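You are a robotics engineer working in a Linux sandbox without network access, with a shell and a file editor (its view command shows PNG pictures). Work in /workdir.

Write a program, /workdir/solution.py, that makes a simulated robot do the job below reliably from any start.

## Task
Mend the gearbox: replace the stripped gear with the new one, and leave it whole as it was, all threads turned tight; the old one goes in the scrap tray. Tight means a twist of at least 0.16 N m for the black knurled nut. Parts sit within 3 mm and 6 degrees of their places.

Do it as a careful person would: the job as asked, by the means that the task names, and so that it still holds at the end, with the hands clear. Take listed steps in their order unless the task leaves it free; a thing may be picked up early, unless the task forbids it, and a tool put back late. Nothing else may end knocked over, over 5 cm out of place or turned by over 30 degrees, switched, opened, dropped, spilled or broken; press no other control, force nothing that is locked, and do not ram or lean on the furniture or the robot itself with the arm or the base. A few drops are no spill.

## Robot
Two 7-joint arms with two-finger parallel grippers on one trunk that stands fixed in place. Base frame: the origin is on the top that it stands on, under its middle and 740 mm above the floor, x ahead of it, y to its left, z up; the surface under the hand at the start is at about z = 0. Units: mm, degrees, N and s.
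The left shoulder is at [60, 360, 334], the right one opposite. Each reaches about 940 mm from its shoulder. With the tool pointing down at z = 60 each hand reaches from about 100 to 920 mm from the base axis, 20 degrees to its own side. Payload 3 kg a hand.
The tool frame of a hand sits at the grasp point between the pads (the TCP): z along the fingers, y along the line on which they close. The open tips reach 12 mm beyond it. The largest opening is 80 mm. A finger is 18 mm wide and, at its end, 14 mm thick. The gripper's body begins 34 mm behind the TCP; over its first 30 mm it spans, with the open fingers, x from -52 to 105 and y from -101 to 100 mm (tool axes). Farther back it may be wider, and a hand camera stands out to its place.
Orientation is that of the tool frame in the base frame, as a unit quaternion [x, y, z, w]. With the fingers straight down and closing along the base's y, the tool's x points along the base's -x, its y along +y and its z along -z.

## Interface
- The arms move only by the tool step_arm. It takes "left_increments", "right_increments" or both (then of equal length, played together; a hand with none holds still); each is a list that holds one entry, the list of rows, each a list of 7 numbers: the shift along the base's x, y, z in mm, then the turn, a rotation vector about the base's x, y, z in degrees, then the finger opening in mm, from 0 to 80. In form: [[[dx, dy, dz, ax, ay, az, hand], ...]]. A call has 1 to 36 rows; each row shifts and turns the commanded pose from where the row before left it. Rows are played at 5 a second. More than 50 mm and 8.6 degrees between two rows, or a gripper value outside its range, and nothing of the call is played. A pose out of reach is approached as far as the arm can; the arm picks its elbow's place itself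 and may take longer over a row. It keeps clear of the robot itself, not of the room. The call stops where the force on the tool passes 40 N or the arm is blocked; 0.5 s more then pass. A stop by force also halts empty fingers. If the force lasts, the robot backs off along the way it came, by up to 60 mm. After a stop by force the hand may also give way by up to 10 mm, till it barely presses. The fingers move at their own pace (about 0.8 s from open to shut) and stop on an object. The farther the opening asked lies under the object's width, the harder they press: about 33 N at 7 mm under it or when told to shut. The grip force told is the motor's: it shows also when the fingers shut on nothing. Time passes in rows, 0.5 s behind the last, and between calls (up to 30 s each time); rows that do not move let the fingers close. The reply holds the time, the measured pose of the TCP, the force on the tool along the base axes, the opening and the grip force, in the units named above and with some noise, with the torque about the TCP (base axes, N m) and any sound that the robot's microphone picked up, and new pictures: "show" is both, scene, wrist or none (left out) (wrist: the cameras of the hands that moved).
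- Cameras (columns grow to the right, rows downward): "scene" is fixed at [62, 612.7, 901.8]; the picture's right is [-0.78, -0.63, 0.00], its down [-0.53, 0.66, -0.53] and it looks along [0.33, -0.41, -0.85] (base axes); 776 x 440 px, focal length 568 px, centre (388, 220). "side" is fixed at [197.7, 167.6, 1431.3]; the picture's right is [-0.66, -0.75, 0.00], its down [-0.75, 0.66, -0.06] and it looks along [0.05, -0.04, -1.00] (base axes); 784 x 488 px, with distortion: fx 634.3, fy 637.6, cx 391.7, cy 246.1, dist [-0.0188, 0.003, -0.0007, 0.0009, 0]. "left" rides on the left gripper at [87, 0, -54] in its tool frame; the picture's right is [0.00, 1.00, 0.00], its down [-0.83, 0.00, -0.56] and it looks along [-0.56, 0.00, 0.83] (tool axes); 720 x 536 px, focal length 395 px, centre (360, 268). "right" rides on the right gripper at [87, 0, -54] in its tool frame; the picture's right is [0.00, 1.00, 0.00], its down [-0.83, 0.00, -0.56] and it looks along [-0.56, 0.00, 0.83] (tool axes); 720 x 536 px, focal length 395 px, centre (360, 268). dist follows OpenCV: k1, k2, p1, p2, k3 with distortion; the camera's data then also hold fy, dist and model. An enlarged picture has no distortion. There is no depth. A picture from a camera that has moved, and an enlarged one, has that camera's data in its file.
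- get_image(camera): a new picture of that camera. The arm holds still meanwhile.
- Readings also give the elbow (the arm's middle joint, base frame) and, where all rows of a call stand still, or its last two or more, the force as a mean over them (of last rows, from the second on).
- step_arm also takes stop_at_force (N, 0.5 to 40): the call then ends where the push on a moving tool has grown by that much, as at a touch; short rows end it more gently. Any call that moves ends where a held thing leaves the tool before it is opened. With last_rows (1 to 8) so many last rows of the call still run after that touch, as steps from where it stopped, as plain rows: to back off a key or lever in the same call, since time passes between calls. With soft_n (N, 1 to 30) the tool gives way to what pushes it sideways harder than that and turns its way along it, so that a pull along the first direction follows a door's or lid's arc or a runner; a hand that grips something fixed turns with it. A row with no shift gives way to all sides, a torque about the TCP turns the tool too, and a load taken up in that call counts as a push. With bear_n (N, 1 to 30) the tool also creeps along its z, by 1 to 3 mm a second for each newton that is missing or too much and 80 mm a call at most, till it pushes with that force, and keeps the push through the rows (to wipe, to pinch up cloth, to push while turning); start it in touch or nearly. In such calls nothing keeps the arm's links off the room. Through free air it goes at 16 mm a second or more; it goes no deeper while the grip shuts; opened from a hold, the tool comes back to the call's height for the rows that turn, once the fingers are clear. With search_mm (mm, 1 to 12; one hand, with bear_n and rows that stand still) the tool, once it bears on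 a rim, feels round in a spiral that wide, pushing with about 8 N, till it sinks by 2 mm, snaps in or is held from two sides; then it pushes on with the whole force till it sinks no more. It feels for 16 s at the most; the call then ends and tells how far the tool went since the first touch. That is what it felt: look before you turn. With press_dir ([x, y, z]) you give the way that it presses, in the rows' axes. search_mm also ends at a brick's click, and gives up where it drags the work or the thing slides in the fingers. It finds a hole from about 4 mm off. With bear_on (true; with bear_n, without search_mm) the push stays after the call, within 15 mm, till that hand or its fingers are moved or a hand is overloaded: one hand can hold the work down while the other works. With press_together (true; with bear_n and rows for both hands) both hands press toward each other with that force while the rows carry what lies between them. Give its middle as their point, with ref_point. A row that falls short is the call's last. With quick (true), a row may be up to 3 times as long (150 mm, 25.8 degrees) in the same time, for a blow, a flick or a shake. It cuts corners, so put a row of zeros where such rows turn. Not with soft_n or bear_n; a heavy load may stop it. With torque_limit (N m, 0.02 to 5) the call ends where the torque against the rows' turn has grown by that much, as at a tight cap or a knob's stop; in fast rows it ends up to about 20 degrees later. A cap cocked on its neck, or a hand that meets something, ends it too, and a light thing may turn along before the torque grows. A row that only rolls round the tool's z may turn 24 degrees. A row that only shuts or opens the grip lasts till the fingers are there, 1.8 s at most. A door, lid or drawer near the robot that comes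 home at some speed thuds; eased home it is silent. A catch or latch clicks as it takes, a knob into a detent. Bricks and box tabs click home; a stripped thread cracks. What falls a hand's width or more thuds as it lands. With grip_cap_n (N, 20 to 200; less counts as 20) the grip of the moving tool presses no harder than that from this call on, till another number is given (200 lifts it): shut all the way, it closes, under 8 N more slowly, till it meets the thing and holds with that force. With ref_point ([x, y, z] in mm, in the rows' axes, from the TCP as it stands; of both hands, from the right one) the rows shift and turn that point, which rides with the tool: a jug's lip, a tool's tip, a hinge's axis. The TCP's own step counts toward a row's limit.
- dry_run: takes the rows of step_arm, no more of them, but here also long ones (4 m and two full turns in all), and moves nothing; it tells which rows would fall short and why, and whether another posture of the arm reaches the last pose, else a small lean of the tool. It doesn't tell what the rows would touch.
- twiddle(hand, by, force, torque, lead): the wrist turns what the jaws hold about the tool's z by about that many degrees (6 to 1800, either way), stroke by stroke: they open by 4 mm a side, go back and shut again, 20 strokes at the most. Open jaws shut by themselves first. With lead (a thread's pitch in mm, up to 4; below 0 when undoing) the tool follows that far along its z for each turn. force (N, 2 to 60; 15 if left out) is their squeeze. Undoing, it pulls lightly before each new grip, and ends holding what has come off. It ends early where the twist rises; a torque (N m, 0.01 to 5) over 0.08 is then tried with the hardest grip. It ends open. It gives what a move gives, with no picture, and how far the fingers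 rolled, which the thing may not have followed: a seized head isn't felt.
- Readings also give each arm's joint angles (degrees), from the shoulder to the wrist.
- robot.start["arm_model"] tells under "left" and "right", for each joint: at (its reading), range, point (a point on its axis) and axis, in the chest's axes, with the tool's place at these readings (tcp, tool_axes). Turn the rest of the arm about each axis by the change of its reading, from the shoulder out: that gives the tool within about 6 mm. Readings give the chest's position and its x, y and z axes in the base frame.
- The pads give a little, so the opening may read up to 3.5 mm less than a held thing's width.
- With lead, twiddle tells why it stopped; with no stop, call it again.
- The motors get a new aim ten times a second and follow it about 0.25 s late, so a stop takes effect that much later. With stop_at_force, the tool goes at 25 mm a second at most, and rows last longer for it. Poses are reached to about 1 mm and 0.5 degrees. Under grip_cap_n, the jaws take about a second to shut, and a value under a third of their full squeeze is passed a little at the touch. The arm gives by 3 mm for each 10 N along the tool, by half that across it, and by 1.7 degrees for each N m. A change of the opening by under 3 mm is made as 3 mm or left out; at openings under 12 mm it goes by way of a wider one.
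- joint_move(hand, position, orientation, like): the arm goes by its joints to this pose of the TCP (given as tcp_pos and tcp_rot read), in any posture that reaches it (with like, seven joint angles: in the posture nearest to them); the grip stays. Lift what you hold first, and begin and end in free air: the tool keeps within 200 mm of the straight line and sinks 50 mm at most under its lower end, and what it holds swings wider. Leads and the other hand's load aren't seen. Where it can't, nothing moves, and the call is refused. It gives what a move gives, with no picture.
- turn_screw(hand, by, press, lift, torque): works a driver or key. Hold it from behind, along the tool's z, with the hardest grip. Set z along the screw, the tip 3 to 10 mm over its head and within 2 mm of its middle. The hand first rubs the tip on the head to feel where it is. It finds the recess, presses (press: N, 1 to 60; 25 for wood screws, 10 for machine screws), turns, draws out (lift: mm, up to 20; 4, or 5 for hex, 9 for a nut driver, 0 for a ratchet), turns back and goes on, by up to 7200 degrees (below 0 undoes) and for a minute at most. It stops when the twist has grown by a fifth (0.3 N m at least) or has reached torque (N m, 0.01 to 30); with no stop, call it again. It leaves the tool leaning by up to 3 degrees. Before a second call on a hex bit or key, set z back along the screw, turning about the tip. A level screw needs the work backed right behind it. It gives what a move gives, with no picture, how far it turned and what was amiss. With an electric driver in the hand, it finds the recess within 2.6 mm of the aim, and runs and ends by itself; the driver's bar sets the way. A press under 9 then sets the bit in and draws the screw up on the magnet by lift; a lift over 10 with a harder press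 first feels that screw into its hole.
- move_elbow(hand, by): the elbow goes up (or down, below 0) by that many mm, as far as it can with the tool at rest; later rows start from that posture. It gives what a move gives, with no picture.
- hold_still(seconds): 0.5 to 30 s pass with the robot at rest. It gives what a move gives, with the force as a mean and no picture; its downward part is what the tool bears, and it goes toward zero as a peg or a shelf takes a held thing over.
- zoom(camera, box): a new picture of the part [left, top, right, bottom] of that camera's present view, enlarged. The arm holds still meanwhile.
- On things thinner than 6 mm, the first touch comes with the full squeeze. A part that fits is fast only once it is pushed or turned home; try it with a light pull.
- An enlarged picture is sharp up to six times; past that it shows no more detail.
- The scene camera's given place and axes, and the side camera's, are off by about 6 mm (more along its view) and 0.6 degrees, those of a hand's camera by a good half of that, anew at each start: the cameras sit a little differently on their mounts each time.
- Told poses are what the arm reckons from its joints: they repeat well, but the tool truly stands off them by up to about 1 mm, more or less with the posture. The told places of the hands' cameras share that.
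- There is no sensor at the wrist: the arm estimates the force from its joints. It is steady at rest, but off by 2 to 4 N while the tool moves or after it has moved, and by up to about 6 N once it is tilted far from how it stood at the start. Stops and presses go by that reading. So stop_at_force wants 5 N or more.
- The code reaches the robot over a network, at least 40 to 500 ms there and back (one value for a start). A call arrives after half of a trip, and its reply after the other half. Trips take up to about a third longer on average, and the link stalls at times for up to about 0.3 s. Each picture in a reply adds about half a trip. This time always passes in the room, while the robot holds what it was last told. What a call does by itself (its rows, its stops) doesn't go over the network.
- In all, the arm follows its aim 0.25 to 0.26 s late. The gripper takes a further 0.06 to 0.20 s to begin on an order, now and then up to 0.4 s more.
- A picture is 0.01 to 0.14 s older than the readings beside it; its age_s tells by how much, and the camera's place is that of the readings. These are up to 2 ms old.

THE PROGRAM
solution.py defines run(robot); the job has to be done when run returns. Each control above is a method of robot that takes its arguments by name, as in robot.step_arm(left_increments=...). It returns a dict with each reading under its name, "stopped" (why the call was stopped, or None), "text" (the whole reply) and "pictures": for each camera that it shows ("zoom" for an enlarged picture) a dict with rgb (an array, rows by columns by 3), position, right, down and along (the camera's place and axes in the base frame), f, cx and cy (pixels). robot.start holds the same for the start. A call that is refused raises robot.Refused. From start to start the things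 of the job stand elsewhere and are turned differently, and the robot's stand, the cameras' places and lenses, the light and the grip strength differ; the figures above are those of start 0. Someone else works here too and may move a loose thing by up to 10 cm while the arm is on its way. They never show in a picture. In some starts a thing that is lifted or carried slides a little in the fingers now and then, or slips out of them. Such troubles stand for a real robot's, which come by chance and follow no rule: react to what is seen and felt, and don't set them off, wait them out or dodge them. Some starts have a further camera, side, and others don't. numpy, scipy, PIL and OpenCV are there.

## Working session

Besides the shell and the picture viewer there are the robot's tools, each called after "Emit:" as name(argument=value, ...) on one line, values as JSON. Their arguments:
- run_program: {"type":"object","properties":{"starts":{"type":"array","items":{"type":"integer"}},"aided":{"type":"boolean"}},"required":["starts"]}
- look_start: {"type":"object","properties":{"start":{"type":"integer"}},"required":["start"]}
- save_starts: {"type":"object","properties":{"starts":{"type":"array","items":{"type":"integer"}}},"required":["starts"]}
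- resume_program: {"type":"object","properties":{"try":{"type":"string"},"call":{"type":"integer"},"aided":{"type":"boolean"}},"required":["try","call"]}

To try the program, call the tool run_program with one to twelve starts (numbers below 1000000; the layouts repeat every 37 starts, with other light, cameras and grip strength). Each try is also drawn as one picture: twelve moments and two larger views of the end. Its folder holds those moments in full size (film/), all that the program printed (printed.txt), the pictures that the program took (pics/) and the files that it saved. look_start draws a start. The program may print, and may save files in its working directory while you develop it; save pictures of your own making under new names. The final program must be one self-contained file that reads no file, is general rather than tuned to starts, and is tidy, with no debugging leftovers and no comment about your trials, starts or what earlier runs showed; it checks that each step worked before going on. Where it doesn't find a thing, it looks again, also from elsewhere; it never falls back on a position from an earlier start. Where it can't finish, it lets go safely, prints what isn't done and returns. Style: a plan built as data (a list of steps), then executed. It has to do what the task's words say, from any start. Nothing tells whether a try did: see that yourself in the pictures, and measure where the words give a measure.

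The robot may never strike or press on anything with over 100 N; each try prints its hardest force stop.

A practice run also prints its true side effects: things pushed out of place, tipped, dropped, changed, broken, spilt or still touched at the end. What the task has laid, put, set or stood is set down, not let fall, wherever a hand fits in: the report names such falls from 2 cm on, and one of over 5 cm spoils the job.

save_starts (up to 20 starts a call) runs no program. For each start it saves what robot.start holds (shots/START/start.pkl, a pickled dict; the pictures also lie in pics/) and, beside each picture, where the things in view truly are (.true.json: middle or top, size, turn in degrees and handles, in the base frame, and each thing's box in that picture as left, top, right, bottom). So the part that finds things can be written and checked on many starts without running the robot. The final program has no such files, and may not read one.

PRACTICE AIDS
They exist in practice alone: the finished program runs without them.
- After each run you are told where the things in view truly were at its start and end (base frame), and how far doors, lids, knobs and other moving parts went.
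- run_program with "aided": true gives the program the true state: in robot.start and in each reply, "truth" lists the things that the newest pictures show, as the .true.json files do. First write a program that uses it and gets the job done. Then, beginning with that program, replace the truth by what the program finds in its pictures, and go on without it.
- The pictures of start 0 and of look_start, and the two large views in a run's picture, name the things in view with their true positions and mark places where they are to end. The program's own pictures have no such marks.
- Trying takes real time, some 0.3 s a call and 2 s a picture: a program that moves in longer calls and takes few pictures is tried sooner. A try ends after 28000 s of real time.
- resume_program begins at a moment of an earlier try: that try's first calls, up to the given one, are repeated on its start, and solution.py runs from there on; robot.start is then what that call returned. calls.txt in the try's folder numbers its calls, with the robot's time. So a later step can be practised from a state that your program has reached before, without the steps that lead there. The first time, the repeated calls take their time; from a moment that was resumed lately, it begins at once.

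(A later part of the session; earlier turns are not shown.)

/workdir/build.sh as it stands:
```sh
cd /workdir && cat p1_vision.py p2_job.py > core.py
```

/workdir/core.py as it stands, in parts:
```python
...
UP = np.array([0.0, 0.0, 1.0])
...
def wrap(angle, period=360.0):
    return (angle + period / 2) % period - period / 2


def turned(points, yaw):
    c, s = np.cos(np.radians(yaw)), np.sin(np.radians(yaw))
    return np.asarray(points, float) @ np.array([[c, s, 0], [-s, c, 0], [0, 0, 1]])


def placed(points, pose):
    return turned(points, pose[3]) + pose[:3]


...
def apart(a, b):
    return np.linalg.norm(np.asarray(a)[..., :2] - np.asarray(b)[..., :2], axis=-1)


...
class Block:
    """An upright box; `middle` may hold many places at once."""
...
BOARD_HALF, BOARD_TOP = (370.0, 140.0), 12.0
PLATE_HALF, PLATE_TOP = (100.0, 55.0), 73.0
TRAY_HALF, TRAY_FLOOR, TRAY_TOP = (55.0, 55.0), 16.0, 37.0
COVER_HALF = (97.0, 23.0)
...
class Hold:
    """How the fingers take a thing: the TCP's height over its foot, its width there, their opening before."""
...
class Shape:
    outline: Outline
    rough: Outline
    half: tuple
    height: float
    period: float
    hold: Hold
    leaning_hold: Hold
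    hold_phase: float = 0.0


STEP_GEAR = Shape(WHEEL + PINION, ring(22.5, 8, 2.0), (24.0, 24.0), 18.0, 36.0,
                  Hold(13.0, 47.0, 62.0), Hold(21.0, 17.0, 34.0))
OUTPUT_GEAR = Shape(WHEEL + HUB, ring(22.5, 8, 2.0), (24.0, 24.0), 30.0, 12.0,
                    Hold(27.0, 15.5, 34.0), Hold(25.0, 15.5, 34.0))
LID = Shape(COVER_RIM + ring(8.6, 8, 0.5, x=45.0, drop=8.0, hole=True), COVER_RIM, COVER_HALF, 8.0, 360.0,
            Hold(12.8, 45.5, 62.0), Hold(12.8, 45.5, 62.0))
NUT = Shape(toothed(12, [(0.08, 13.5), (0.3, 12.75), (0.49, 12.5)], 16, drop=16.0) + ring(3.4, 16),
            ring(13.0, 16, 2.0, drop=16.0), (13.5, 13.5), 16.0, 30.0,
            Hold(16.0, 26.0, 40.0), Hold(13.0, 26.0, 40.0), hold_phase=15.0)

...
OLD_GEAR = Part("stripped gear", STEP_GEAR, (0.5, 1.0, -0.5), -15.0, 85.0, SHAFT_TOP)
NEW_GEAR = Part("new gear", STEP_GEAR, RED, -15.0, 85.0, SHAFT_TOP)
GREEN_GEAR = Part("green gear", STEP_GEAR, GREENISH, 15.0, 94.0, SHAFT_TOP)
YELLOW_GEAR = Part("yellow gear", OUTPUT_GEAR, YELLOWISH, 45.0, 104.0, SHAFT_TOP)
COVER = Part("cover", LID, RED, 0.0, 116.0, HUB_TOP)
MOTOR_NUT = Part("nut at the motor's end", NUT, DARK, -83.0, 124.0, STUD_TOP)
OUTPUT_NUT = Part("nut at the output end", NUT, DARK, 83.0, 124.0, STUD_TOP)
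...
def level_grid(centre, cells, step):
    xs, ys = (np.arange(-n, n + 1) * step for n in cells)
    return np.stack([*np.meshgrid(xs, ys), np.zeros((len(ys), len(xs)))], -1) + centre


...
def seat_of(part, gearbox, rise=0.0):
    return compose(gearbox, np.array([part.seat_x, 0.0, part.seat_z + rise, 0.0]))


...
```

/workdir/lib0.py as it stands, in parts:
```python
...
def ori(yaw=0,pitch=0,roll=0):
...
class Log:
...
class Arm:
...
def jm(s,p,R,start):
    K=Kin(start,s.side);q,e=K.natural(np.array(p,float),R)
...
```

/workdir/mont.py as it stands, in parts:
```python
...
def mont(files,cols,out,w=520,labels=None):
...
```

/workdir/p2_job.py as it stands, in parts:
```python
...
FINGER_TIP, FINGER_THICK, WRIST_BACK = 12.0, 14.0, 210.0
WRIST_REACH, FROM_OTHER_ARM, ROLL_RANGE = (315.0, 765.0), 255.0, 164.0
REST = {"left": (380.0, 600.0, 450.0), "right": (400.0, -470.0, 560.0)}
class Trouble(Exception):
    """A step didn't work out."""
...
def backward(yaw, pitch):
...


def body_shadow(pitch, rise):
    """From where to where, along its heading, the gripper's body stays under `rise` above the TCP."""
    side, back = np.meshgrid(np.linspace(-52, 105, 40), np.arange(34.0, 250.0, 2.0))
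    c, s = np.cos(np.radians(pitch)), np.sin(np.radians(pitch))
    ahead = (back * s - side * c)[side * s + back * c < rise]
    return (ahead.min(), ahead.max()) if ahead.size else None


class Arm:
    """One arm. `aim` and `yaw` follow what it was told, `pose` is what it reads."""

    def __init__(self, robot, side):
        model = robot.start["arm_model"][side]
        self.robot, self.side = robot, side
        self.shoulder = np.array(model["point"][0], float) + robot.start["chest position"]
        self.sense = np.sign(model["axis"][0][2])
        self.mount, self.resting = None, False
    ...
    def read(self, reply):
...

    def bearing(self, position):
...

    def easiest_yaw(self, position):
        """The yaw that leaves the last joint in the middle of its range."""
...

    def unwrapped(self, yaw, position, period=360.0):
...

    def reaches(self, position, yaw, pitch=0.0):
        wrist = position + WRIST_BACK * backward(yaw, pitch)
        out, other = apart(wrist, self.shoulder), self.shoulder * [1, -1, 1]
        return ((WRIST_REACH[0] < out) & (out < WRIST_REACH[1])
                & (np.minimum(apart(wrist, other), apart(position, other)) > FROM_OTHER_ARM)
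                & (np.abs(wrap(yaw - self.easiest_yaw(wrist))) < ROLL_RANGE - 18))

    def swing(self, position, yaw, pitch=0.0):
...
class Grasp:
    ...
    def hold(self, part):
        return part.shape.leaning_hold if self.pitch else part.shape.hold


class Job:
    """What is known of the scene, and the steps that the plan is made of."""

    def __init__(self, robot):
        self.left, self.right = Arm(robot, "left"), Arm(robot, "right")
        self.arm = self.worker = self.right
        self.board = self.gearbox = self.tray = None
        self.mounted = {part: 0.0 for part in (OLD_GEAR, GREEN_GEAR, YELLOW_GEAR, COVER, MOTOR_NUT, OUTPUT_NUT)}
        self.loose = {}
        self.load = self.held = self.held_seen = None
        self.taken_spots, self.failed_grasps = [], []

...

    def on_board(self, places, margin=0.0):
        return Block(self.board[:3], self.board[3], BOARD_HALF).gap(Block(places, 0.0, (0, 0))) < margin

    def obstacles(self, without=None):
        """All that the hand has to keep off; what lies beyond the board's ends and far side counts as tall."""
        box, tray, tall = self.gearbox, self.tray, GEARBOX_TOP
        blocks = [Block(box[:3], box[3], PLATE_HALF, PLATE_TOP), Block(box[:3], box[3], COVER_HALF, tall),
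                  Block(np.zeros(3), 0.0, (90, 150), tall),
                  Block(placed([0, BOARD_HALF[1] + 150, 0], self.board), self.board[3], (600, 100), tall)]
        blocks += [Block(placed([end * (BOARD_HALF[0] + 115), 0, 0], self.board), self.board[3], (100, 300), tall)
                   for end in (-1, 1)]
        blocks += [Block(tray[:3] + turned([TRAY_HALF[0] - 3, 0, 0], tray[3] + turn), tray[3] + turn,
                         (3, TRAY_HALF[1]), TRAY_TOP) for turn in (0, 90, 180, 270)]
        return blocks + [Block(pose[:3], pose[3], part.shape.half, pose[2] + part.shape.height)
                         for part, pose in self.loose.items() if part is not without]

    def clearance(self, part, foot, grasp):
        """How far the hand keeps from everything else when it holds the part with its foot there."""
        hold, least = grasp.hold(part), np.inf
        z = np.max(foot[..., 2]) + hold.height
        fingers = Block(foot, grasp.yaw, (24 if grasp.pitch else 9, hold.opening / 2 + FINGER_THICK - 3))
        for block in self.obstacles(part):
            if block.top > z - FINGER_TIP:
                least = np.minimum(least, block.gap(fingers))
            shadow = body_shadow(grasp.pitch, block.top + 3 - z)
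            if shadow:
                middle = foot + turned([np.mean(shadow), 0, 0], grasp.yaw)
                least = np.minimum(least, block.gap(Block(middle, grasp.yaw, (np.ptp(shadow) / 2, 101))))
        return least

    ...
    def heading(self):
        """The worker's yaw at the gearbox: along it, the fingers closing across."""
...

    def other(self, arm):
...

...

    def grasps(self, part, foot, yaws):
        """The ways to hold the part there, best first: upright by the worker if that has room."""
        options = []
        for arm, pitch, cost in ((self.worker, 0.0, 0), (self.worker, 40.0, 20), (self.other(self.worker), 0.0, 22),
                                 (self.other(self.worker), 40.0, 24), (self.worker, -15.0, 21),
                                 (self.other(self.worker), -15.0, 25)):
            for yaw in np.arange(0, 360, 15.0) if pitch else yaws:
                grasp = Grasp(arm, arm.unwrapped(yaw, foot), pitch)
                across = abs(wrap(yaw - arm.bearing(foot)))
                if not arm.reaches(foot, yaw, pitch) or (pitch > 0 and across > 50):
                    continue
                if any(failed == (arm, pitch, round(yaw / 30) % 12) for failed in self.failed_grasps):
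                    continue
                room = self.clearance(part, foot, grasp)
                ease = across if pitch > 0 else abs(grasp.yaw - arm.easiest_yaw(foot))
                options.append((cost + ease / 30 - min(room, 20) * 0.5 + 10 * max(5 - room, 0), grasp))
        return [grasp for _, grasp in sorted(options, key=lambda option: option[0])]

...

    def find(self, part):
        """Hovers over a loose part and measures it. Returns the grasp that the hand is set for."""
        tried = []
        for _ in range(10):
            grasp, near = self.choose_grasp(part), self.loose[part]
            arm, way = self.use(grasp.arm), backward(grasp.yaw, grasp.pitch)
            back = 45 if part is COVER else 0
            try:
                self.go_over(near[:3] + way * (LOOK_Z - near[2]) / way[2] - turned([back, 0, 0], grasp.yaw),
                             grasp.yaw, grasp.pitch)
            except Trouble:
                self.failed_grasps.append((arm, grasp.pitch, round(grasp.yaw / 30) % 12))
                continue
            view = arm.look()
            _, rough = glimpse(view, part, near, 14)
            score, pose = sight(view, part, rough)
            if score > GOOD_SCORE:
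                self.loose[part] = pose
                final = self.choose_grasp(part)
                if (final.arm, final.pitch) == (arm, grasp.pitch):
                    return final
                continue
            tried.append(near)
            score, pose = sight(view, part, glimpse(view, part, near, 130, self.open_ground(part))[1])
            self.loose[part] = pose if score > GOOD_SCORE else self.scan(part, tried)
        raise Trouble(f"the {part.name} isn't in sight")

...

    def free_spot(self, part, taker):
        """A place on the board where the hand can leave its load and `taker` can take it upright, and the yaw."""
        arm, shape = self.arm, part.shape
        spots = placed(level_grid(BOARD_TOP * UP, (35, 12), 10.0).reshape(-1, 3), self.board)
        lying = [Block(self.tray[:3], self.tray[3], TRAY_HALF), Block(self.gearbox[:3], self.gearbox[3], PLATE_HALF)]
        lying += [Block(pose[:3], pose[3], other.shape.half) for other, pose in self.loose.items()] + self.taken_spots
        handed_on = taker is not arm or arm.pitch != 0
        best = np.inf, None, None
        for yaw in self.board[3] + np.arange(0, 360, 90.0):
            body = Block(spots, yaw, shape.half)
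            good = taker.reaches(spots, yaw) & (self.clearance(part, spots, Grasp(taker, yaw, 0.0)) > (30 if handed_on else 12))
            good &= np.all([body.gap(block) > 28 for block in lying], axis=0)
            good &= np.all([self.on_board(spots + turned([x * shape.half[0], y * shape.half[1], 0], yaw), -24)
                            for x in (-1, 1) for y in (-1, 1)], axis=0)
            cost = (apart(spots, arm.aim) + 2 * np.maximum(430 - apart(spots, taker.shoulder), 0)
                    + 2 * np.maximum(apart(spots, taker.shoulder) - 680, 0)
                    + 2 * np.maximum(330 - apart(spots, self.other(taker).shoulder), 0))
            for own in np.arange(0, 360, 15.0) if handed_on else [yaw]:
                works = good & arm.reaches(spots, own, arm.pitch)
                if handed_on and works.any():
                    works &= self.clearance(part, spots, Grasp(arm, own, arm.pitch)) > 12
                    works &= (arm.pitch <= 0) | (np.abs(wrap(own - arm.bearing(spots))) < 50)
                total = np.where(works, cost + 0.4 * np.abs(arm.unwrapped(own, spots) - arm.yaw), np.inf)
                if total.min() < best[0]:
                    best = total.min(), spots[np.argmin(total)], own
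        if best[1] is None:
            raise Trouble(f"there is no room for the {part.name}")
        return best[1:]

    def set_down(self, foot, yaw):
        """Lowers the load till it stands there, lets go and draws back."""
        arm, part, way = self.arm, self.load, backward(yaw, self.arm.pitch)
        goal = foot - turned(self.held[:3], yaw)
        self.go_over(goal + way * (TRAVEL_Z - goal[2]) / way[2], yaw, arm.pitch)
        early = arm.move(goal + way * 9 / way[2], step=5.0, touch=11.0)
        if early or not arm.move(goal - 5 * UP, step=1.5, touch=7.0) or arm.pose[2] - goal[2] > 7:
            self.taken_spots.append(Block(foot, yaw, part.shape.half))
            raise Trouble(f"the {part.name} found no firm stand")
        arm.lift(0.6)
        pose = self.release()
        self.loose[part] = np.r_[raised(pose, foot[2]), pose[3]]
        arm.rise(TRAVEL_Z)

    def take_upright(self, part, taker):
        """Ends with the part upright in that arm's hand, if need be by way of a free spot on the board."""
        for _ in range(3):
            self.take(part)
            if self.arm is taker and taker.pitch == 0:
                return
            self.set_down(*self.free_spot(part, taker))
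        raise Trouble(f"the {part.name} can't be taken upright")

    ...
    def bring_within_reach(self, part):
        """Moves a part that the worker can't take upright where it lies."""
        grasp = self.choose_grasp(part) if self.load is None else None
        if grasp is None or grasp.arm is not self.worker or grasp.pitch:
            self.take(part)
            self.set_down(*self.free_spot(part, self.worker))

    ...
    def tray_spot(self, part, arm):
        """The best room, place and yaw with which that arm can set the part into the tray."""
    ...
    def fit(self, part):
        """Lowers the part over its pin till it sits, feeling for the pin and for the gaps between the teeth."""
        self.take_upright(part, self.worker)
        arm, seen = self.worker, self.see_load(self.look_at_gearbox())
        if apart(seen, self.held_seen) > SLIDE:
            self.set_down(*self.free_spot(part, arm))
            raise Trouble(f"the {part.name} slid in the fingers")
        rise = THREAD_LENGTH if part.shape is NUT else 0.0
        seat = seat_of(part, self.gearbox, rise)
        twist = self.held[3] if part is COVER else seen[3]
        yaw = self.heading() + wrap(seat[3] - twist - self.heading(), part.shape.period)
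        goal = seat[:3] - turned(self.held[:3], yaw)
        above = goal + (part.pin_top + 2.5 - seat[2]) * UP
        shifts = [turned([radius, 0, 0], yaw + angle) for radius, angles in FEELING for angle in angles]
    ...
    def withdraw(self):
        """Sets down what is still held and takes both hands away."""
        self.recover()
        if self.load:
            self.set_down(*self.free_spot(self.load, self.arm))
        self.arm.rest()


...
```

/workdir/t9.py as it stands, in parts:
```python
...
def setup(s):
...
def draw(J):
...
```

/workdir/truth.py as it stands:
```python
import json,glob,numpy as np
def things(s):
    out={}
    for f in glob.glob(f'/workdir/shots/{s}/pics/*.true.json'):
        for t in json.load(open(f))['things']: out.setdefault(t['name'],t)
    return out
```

View /workdir/v/m.png

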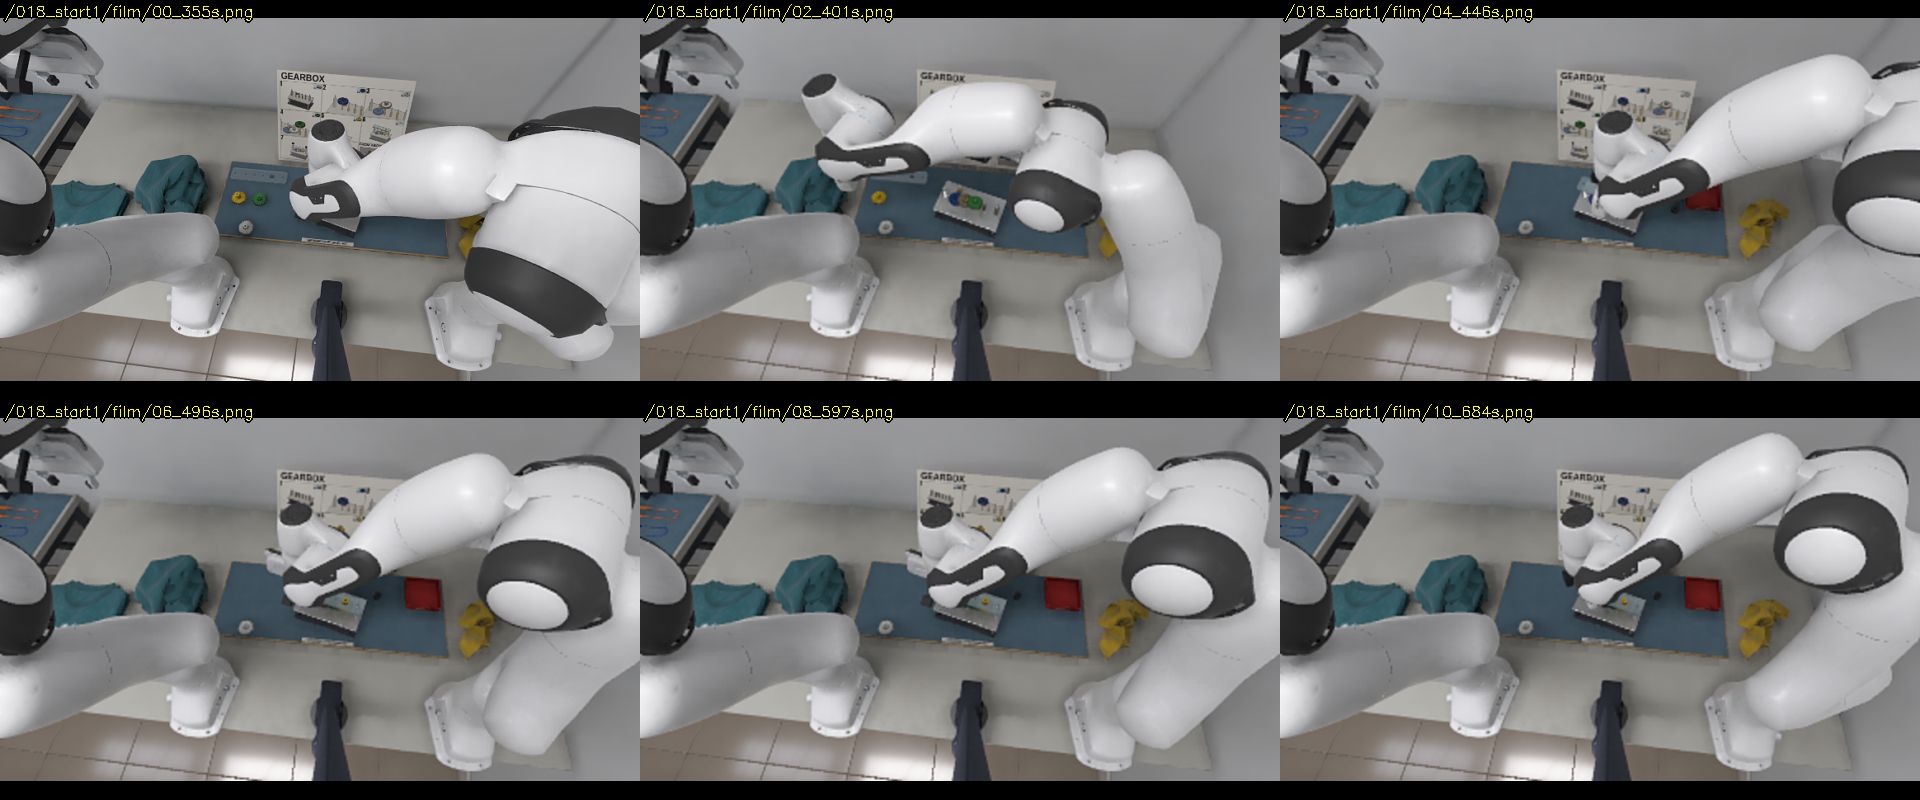

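```bash
cd /workdir && cp solution.py old_gather.py && cat > solution.py <<'E'
import sys;sys.path.insert(0,'/workdir')
from lib0 import *
def run(robot):
    r=Log(robot);L=Arm(r,'left');Rr=Arm(r,'right')
    L.jm((380,600,450),ori(0),robot.start)
    sc=robot.start['pictures']['scene'];eye=np.array(sc['position']);al=np.array(sc['along']);ri=np.array(sc['right']);dn=np.array(sc['down'])
    p=eye+600*(al-0.25*dn)/np.linalg.norm(al-0.25*dn);z=(eye-p)/np.linalg.norm(eye-p)
    print(p,z)
    def frame(z,xh):
        x=xh-z*np.dot(xh,z);x/=np.linalg.norm(x);return Rot.from_matrix(np.array([x,np.cross(z,x),z]).T)
    h=np.cross([0,0,1.],z);h/=np.linalg.norm(h);dw=np.cross(h,z);dw*=-np.sign(dw[2])
    for R in (frame(z,-dn),frame(-h,dw),frame(-h,z),frame(dw,h),frame(dw,z),frame(dw,-z)):
        try:
            r.joint_move(hand='right',position=p.tolist(),orientation=R.as_quat().tolist())
            rep=r.get_image(camera='scene');print(rep['text'][:100])
        except robot.Refused as e: print('refused',e)
E
```

```text
(no output)
```

Emit:
run_program(starts=[1])

```text
start 1: the program ran to its end; ended at 24 s after 12 calls; force stops 0; side effects: none; picture: runs/022_start1/film.png
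truly, at the start (base frame, mm): gearbox frame middle [308.0, 27.0, 72.0], turned -106.0 degrees; blue gear middle [321.0, 70.0, 85.0], turned -106.0 degrees; new gear middle [228.0, 283.0, 21.0], turned -112.0 degrees; green gear middle [304.0, 13.0, 103.0], turned -106.0 degrees; yellow output gear middle [296.0, -16.0, 119.0], turned -106.0 degrees; clear gear cover middle [308.0, 27.0, 120.0], turned -106.0 degrees; black knurled nut middle [332.0, 107.0, 132.0], turned -106.0 degrees; black knurled nut middle [285.0, -53.0, 132.0], turned -106.0 degrees; stripped gear middle [313.0, 41.0, 94.0], turned -106.0 degrees; scrap top [403.0, -270.0, 16.0], turned -90.0 degrees; gearbox repair leaflet middle [595.0, 18.0, 133.0], turned -91.0 degrees; scrap tray middle [403.0, -270.0, 25.0], turned -90.0 degrees; teal t-shirt middle [323.0, 527.0, 45.0], its own corners (two of the hem, then the upper outer ends) [[333.0, 521.0, 55.0], [339.0, 612.0, 1.0], [344.0, 543.0, 1.0], [203.0, 565.0, 1.0]], the middle of its top edge [288.0, 543.0, 4.0], 13% lying open; gearbox repair kit board middle [337.0, 24.0, 6.0], turned -90.0 degrees
truly, at the end (base frame, mm): gearbox frame middle [308.0, 27.0, 72.0], turned -106.0 degrees; blue gear middle [321.0, 70.0, 85.0], turned -106.0 degrees; new gear middle [228.0, 283.0, 21.0], turned -112.0 degrees; green gear middle [304.0, 13.0, 103.0], turned -106.0 degrees; yellow output gear middle [296.0, -16.0, 119.0], turned -106.0 degrees; clear gear cover middle [308.0, 27.0, 120.0], turned -106.0 degrees; black knurled nut middle [332.0, 107.0, 132.0], turned -106.0 degrees; black knurled nut middle [285.0, -53.0, 132.0], turned -106.0 degrees; stripped gear middle [313.0, 41.0, 94.0], turned -106.0 degrees; scrap top [403.0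, -270.0, 16.0], turned -90.0 degrees; teal t-shirt middle [323.0, 527.0, 45.0], its own corners (two of the hem, then the upper outer ends) [[333.0, 521.0, 55.0], [339.0, 612.0, 1.0], [344.0, 543.0, 1.0], [203.0, 565.0, 1.0]], the middle of its top edge [288.0, 543.0, 4.0], 13% lying open; gearbox repair kit board middle [337.0, 24.0, 6.0], turned -90.0 degrees
[1] jm 2.3s like [-37. -29.   0. 130.   0.  79. -37.] got [-36.0, -28.9, -0.8, 130.1, -0.3, 78.8, -36.6] t=2.3 p=[380.  600.6 450.2] d=[0.  0.6 0.2] ypr=[ 0.   -0.11  0.  ] F=[-0.2, -1.4, -1.7] M=[0.21, -0.14, -0.01] op=80.0 gf=0.3 stop= 
[301.84  52.02 439.72] [-0.66 -0.07  0.75]
refused it found no way there; nothing moved
taken
taken
taken
taken
taken
```

```bash
cd /workdir && python3 - <<'E'
import cv2,glob
from mont import mont
f=sorted(glob.glob('runs/022_start1/pics/*scene.png'))[1:]
mont([cv2.imread(x)[0:300,220:560] for x in f],3,'v/m.png',600)
E
```

```text
(no output)
```

View /workdir/v/m.png

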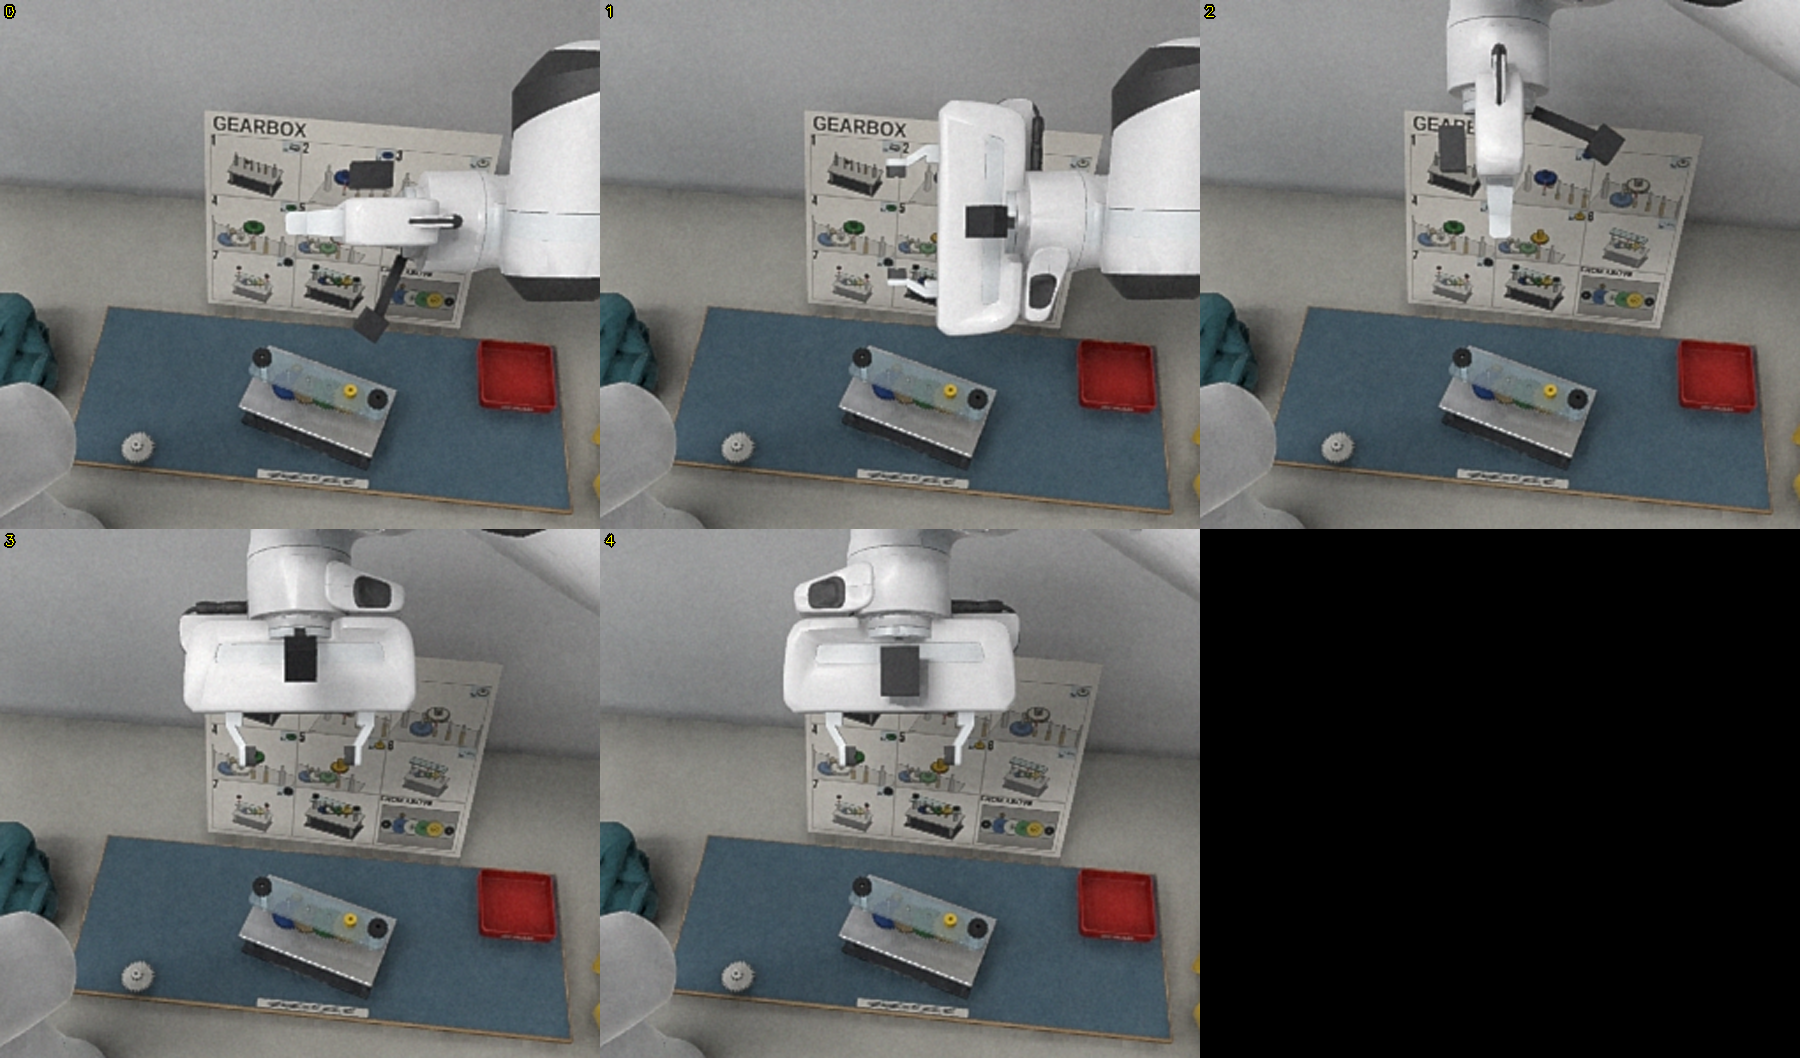

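```bash
cd /workdir
python3 - <<'E'
s=open('p2_job.py').read()
def rep(a,b,c=1):
    global s
    assert s.count(a)>=1,a
    s=s.replace(a,b)
def between(a,b,new):
    global s
    i=s.index(a);j=s.index(b,i)
    s=s[:i]+new+s[j:]
rep("WRIST_REACH, FROM_OTHER_ARM, ROLL_RANGE = (315.0, 765.0), 255.0, 164.0",
"# The gripper's body as a slab and the camera's bar: from and to along the tool's x, half width along its y.\nBODY = [(-27.0, 27.0, 101.0), (-52.0, 105.0, 20.0)]\nWRIST_REACH, FROM_OTHER_ARM, ROLL_RANGE = (300.0, 770.0), 250.0, 164.0")
between("def body_shadow","class Arm",'''def body_shadows(pitch, rise):
    """Where the gripper's body stays under `rise` above the TCP: middles along its heading, and half sizes."""
    c, s = np.cos(np.radians(pitch)), np.sin(np.radians(pitch))
    for first, last, half_width in BODY:
        side, back = np.meshgrid(np.linspace(first, last, 30), np.arange(34.0, 250.0, 4.0))
        ahead = (back * s - side * c)[side * s + back * c < rise]
        if ahead.size:
            yield (ahead.min() + ahead.max()) / 2, (np.ptp(ahead) / 2, half_width)


''')
rep("Block(np.zeros(3), 0.0, (90, 150), tall)","Block(np.zeros(3), 0.0, (65, 65), tall)")
between("            shadow = body_shadow(","        return least",'''            for ahead, half in body_shadows(grasp.pitch, block.top + 3 - z):
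                least = np.minimum(least, block.gap(Block(foot + turned([ahead, 0, 0], grasp.yaw), grasp.yaw, half)))
''')
between("    def grasps(","    def find(",'''    def seat_twist(self, part, pose, yaw):
        """How far off its heading the worker will be turned at the gearbox if it takes the part with that yaw."""
        return wrap(yaw - pose[3] - part.shape.hold_phase - self.heading() + self.gearbox[3], part.shape.period)

    def choose_grasp(self, part, near=None):
        """The best way to take a loose part: upright by the worker if that has room, and much like `near`."""
        pose, shape, helper = self.loose[part], part.shape, self.other(self.worker)
        best = np.inf, None
        for arm, pitch, cost in ((self.worker, 0.0, 0), (self.worker, 40.0, 20), (self.worker, -15.0, 21),
                                 (helper, 0.0, 22), (helper, 40.0, 24), (helper, -15.0, 25)):
            for yaw in pose[3] + shape.hold_phase + np.arange(0, 360, shape.hold_period):
                grasp = Grasp(arm, arm.unwrapped(yaw, pose), pitch)
                if not arm.reaches(pose[:3], yaw, pitch) or any(grasp.resembles(failed) for failed in self.failed_grasps):
                    continue
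                room = self.clearance(part, pose[:3], grasp)
                awkward = abs(wrap(yaw - arm.bearing(pose)) if pitch > 0 else grasp.yaw - arm.easiest_yaw(pose))
                total = cost + awkward / 30 + abs(self.seat_twist(part, pose, yaw)) / 8
                total += 5 * max(5 - room, 0) - 0.4 * min(room, 15) - (4 if near and grasp.resembles(near) else 0)
                if room > -4 and total < best[0]:
                    best = total, grasp
        if best[1] is None:
            raise Trouble(f"no hand gets at the {part.name}")
        return best[1]

''')
rep("self.failed_grasps.append((arm, grasp.pitch, round(grasp.yaw / 30) % 12))","self.failed_grasps.append(grasp)")
rep("final = self.choose_grasp(part)","final = self.choose_grasp(part, grasp)")
rep('''        return part.shape.leaning_hold if self.pitch else part.shape.hold
''','''        return part.shape.leaning_hold if self.pitch else part.shape.hold

    def resembles(self, other):
        return (self.arm, self.pitch) == (other.arm, other.pitch) and abs(wrap(self.yaw - other.yaw)) < 25
''')
rep('''                & (np.abs(wrap(yaw - self.easiest_yaw(wrist))) < ROLL_RANGE - 18))''','''                & (np.abs(wrap(yaw - self.easiest_yaw(wrist))) < ROLL_RANGE - 18)
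                & ((pitch <= 0) | (np.abs(wrap(yaw - self.bearing(position))) < 50)))''')
between("    def free_spot(","    def set_down(",'''    def strain(self, part, spots, grasp):
        """How awkward it is to hold the part at these spots: without limit where it can't be done."""
        arm, room = grasp.arm, self.clearance(part, spots, grasp)
        out = apart(spots + WRIST_BACK * backward(grasp.yaw, grasp.pitch), arm.shoulder)
        cost = (4 * np.maximum(25 - room, 0) + np.maximum(380 - out, 0) + np.maximum(out - 710, 0)
                + np.maximum(300 - apart(spots, self.other(arm).shoulder), 0))
        return np.where(arm.reaches(spots, grasp.yaw, grasp.pitch) & (room > 6), cost, np.inf)

    def best_spot(self, part, giver, twist, taker, kept_free):
        """The cost, place and yaw for leaving a part that sits in the hand of `giver` with that twist."""
        shape, yaws = part.shape, self.board[3] + np.arange(0, 360, 15.0)
        spots = placed(level_grid(BOARD_TOP * UP, (43, 15), 8.0).reshape(-1, 3), self.board)
        lying = [Block(self.tray[:3], self.tray[3], TRAY_HALF), Block(self.gearbox[:3], self.gearbox[3], PLATE_HALF)]
        lying += [Block(pose[:3], pose[3], other.shape.half) for other, pose in self.loose.items()] + kept_free
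        taking = np.array([self.strain(part, spots, Grasp(taker, yaw, 0.0)) for yaw in yaws])
        best = np.inf, None, None
        for yaw in yaws:
            body = Block(spots, yaw if part is COVER else self.board[3], shape.half)
            gap = np.min([body.gap(block) for block in lying], axis=0)
            corners = [spots + turned([x * shape.half[0], y * shape.half[1], 0], body.yaw) for x in (-1, 1) for y in (-1, 1)]
            inset = -np.max([self.board_gap(corner) for corner in corners], axis=0)
            proper = np.abs(self.seat_twist(part, np.r_[0, 0, 0, yaw + twist], yaws)) < 20
            cost = self.strain(part, spots, Grasp(giver.arm, yaw, giver.pitch)) + taking[proper].min(axis=0)
            cost += 4 * np.maximum(35 - gap, 0) + 4 * np.maximum(25 - inset, 0) + 0.3 * apart(spots, self.gearbox)
            cost += 0.2 * np.abs(giver.arm.unwrapped(yaw, spots) - giver.yaw)
            cost[(gap < 15) | (inset < 3)] = np.inf
            if cost.min() < best[0]:
                best = cost.min(), spots[np.argmin(cost)], yaw
        return best

    def free_spot(self, taker):
        """Where and with which yaw the hand can leave its load for `taker`, sparing the room that the cover needs."""
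        arm, part, spared = self.arm, self.load, []
        if COVER in self.mounted:
            _, foot, yaw = self.best_spot(COVER, Grasp(self.worker, self.heading(), 0.0),
                                          self.gearbox[3] - self.heading(), self.worker, self.bad_spots)
            spared = [] if foot is None else [Block(foot, yaw, COVER_HALF)]
        for kept_free in self.bad_spots + spared, self.bad_spots:
            _, foot, yaw = self.best_spot(part, Grasp(arm, arm.yaw, arm.pitch), self.held[3], taker, kept_free)
            if foot is not None:
                return foot, yaw
        raise Trouble(f"there is no room for the {part.name}")

''')
between("    def on_board(","    def obstacles(",'''    def board_gap(self, places):
        return Block(self.board[:3], self.board[3], BOARD_HALF).gap(Block(places, self.board[3], (0, 0)))

    def on_board(self, places, margin=0.0):
        return self.board_gap(places) < margin

''')
rep("self.taken_spots","self.bad_spots")
rep("self.free_spot(part, taker)","self.free_spot(taker)")
rep("self.free_spot(part, self.worker)","self.free_spot(self.worker)")
rep("self.free_spot(part, arm)","self.free_spot(arm)")
rep("self.free_spot(self.load, self.arm)","self.free_spot(self.arm)")
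rep("if self.arm is taker and taker.pitch == 0:","proper = abs(self.seat_twist(part, self.held, 0.0)) < 20\n            if self.arm is taker and taker.pitch == 0 and proper:")
open('p2_job.py','w').write(s)
s=open('p1_vision.py').read()
rep("    leaning_hold: Hold\n","    leaning_hold: Hold\n    hold_period: float\n")
rep("Hold(21.0, 17.0, 34.0))","Hold(21.0, 17.0, 34.0), 12.0)")
rep("Hold(25.0, 15.5, 34.0))","Hold(25.0, 15.5, 34.0), 12.0)")
rep("Hold(12.8, 45.5, 62.0), Hold(12.8, 45.5, 62.0))","Hold(12.8, 45.5, 62.0), Hold(12.8, 45.5, 62.0), 180.0)")
rep("Hold(13.0, 26.0, 40.0), hold_phase=15.0)","Hold(13.0, 26.0, 40.0), 30.0, hold_phase=15.0)")
open('p1_vision.py','w').write(s)
E
sh build.sh; cat > t8.py <<'E'
# offline planning over all layouts
import pickle,time,sys,cv2
from core import *
from t9 import *
from multiprocessing import Pool
np.set_printoptions(precision=0,suppress=True,linewidth=200)
def plan(s):
    J=setup(s);t0=time.time();o=[J.worker.side[0]];im=draw(J)
    try:
        G=J.choose_grasp(NEW_GEAR);p=J.loose[NEW_GEAR]
        o.append('%s p%d y%d c%d'%(G.arm.side[0],G.pitch,wrap(G.yaw-G.arm.bearing(p)),J.clearance(NEW_GEAR,p[:3],G)))
        if G.pitch or G.arm is not J.worker:
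            a=J.arm=G.arm;a.pitch=G.pitch;a.yaw=G.yaw;a.aim=p[:3];del J.loose[NEW_GEAR];J.load=NEW_GEAR;J.held=np.r_[0,0,0,p[3]-G.yaw]
            f,y=J.free_spot(J.worker);o.append('st%d c%d'%(apart(f,p),J.clearance(NEW_GEAR,f,Grasp(a,y,a.pitch))));J.loose[NEW_GEAR]=np.r_[f,y+J.held[3]]
        a=J.arm=J.worker;a.pitch=0
        for part in (OUTPUT_NUT,MOTOR_NUT,COVER,YELLOW_GEAR,GREEN_GEAR):
            a.aim=seat_of(part,J.gearbox)[:3];a.yaw=J.heading();J.load=part;del J.mounted[part];J.held=np.r_[0,0,0,J.gearbox[3]-a.yaw-part.shape.hold_phase]
            f,y=J.free_spot(a);o.append('%d/r%d/c%d'%(apart(f,a.aim),apart(f,a.shoulder),J.clearance(part,f,Grasp(a,y,0.))));J.loose[part]=np.r_[f,y+J.held[3]]
        im=draw(J)
        o.append('tray %.0f %.0f |'%(J.tray_spot(OLD_GEAR,a)[0],J.tray_spot(OLD_GEAR,J.other(a))[0]))
        for part in (NEW_GEAR,GREEN_GEAR,YELLOW_GEAR,COVER,MOTOR_NUT,OUTPUT_NUT):
            G=J.choose_grasp(part);o.append('%s%d'%('' if G.arm is a and not G.pitch else '!',J.clearance(part,J.loose[part][:3],G)));del J.loose[part]
    except Trouble as e: o.append(str(e))
    return s,o+['%.1fs'%(time.time()-t0)],im[40:460,80:1040]
with Pool(4) as P: out=P.map(plan,range(37))
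for s,o,im in out: print(s,*o)
mont([im for _,_,im in out[:20]],4,'v/m.png',480)
E
nproc; python3 t8.py
```

```text
2
0 r l p40 y-25 c20 st151 c21 176/r480/c26 131/r742/c27 189/r372/c22 121/r489/c10 189/r654/c13 tray 7 8 | 25 13 10 22 27 26 5.2s
1 r l p40 y-15 c37 st438 c24 271/r652/c25 138/r646/c30 235/r690/c29 145/r330/c23 119/r491/c9 tray 7 8 | 12 9 23 29 34 25 5.4s
2 r l p40 y14 c9 st349 c40 168/r394/c21 195/r728/c30 206/r684/c33 202/r310/c22 184/r575/c13 tray 7 8 | 19 13 18 33 30 21 5.2s
3 r r p0 y31 c59 139/r514/c25 236/r461/c24 240/r431/c32 167/r424/c24 143/r588/c23 tray 7 8 | 14 23 30 32 24 25 4.8s
4 r r p0 y-63 c3 100/r382/c27 278/r446/c25 219/r698/c39 229/r632/c25 229/r380/c30 tray 8 8 | 3 30 25 39 25 27 5.0s
5 r l p40 y-5 c54 st102 c26 309/r665/c27 195/r630/c25 197/r577/c28 303/r656/c30 194/r502/c22 tray 7 8 | 40 22 24 28 25 13 5.1s
6 r l p40 y44 c14 st393 c17 140/r393/c25 297/r432/c25 226/r704/c30 156/r461/c24 165/r340/c23 tray 7 8 | 22 23 19 30 25 25 5.6s
7 r l p40 y20 c21 st131 c54 177/r514/c26 98/r669/c24 215/r674/c25 134/r328/c24 133/r476/c11 tray 7 8 | 42 11 22 26 24 26 5.2s
8 l l p0 y-1 c14 169/r471/c28 195/r544/c22 240/r384/c41 156/r645/c23 252/r327/c26 tray 8 7 | 14 14 23 41 22 28 4.9s
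9 l l p40 y-12 c20 st449 c16 137/r573/c25 252/r612/c26 239/r352/c24 227/r663/c25 120/r515/c8 tray 8 7 | 19 8 25 24 26 25 5.3s
10 r r p-15 y-179 c14 st328 c25 137/r473/c17 96/r605/c24 209/r646/c26 145/r525/c13 168/r305/c26 tray 7 8 | 18 26 11 26 24 17 5.6s
11 l l p40 y16 c43 st129 c22 409/r393/c38 126/r346/c28 195/r426/c25 162/r652/c27 135/r560/c22 tray 8 7 | 34 22 27 25 28 38 5.1s
12 l l p0 y-51 c30 312/r420/c38 189/r469/c27 185/r391/c24 353/r377/c27 173/r649/c23 tray 8 8 | 30 23 22 24 27 38 4.7s
13 l l p40 y-14 c44 st84 c25 194/r380/c26 204/r676/c19 247/r389/c29 211/r354/c28 117/r439/c9 tray 8 8 | 33 9 15 29 19 26 5.3s
14 l l p40 y-8 c62 st155 c6 260/r389/c19 262/r516/c22 318/r332/c21 177/r593/c13 139/r305/c22 tray 8 4 | 25 22 12 21 22 19 4.8s
15 r l p40 y-19 c19 st380 c29 112/r390/c25 138/r495/c24 236/r704/c28 233/r620/c27 131/r418/c21 tray 7 8 | 31 21 27 28 24 29 5.2s
16 l l p40 y-15 c24 st147 c21 249/r434/c23 177/r460/c16 298/r337/c21 135/r600/c12 179/r303/c7 tray 8 7 | 22 7 12 21 16 23 4.9s
17 r no hand gets at the new gear 0.0s
18 r r p-15 y-48 c12 st186 c27 149/r508/c26 346/r392/c42 199/r380/c33 300/r377/c24 242/r455/c24 tray 8 8 | 28 29 22 33 48 26 5.6s
19 l l p40 y4 c46 st135 c7 174/r481/c24 242/r401/c38 222/r385/c31 137/r560/c27 381/r363/c22 tray 8 4 | 28 22 17 31 38 24 4.9s
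20 r r p0 y-68 c10 102/r361/c24 254/r360/c24 222/r744/c28 134/r490/c11 129/r434/c8 tray 7 8 | 10 8 11 28 24 24 4.4s
21 r r p0 y173 c28 99/r380/c29 265/r464/c25 187/r712/c24 191/r398/c29 145/r537/c10 tray 7 8 | 28 10 30 24 25 29 4.6s
22 r l p40 y15 c57 st92 c24 269/r648/c31 203/r707/c30 241/r684/c24 124/r465/c9 156/r309/c15 tray 5 8 | 21 15 9 24 88 31 4.9s
23 r r p0 y-52 c3 96/r414/c25 282/r472/c25 215/r725/c29 216/r712/c24 176/r357/c28 tray 7 8 | 3 15 24 29 25 23 4.8s
24 l l p40 y-10 c91 st119 c33 160/r405/c28 277/r375/c27 191/r414/c27 133/r657/c11 295/r331/c25 tray 8 8 | 46 30 11 27 27 28 5.2s
25 r no hand gets at the new gear 0.0s
26 l l p40 y-10 c28 st446 c13 106/r661/c25 238/r412/c24 200/r390/c37 228/r327/c28 236/r454/c19 tray 5 8 | 14 19 25 37 24 28 5.1s
27 r l p40 y-33 c15 st362 c17 172/r514/c24 138/r714/c26 231/r704/c30 127/r463/c11 179/r658/c7 tray 7 8 | 26 7 11 30 26 24 4.8s
28 l l p40 y13 c34 st447 c8 116/r599/c24 164/r344/c24 250/r359/c25 198/r329/c25 235/r658/c13 tray 8 7 | 12 13 25 25 24 7 4.7s
29 r l p40 y-32 c18 st66 c28 132/r404/c25 133/r547/c24 229/r695/c21 122/r466/c10 163/r311/c24 tray 7 8 | 20 24 10 21 24 25 3.0s
30 r l p40 y5 c26 st254 c19 161/r448/c25 140/r509/c26 217/r663/c30 250/r704/c18 203/r317/c21 tray 5 7 | 13 22 14 30 26 25 5.1s
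31 l l p40 y30 c14 st431 c20 105/r624/c26 320/r685/c22 197/r384/c28 143/r581/c21 197/r306/c27 tray 8 8 | 8 27 21 28 22 29 4.7s
32 r no hand gets at the new gear 0.0s
33 l l p40 y-17 c46 st133 c27 163/r443/c25 147/r376/c28 256/r382/c24 133/r516/c23 191/r352/c21 tray 8 7 | 30 21 14 24 28 25 5.1s
34 r r p0 y-52 c22 98/r382/c21 107/r710/c31 199/r355/c25 129/r424/c17 196/r657/c21 tray 7 8 | 22 21 17 25 31 21 4.4s
35 r l p40 y-47 c7 st188 c25 95/r463/c26 167/r523/c28 199/r401/c35 163/r586/c22 185/r764/c11 tray 7 8 | 16 11 21 35 28 26 2.7s
36 r l p40 y-23 c20 st450 c26 134/r484/c25 286/r446/c26 207/r706/c26 133/r557/c12 163/r328/c21 tray 7 8 | 21 23 11 26 26 25 4.7s
```

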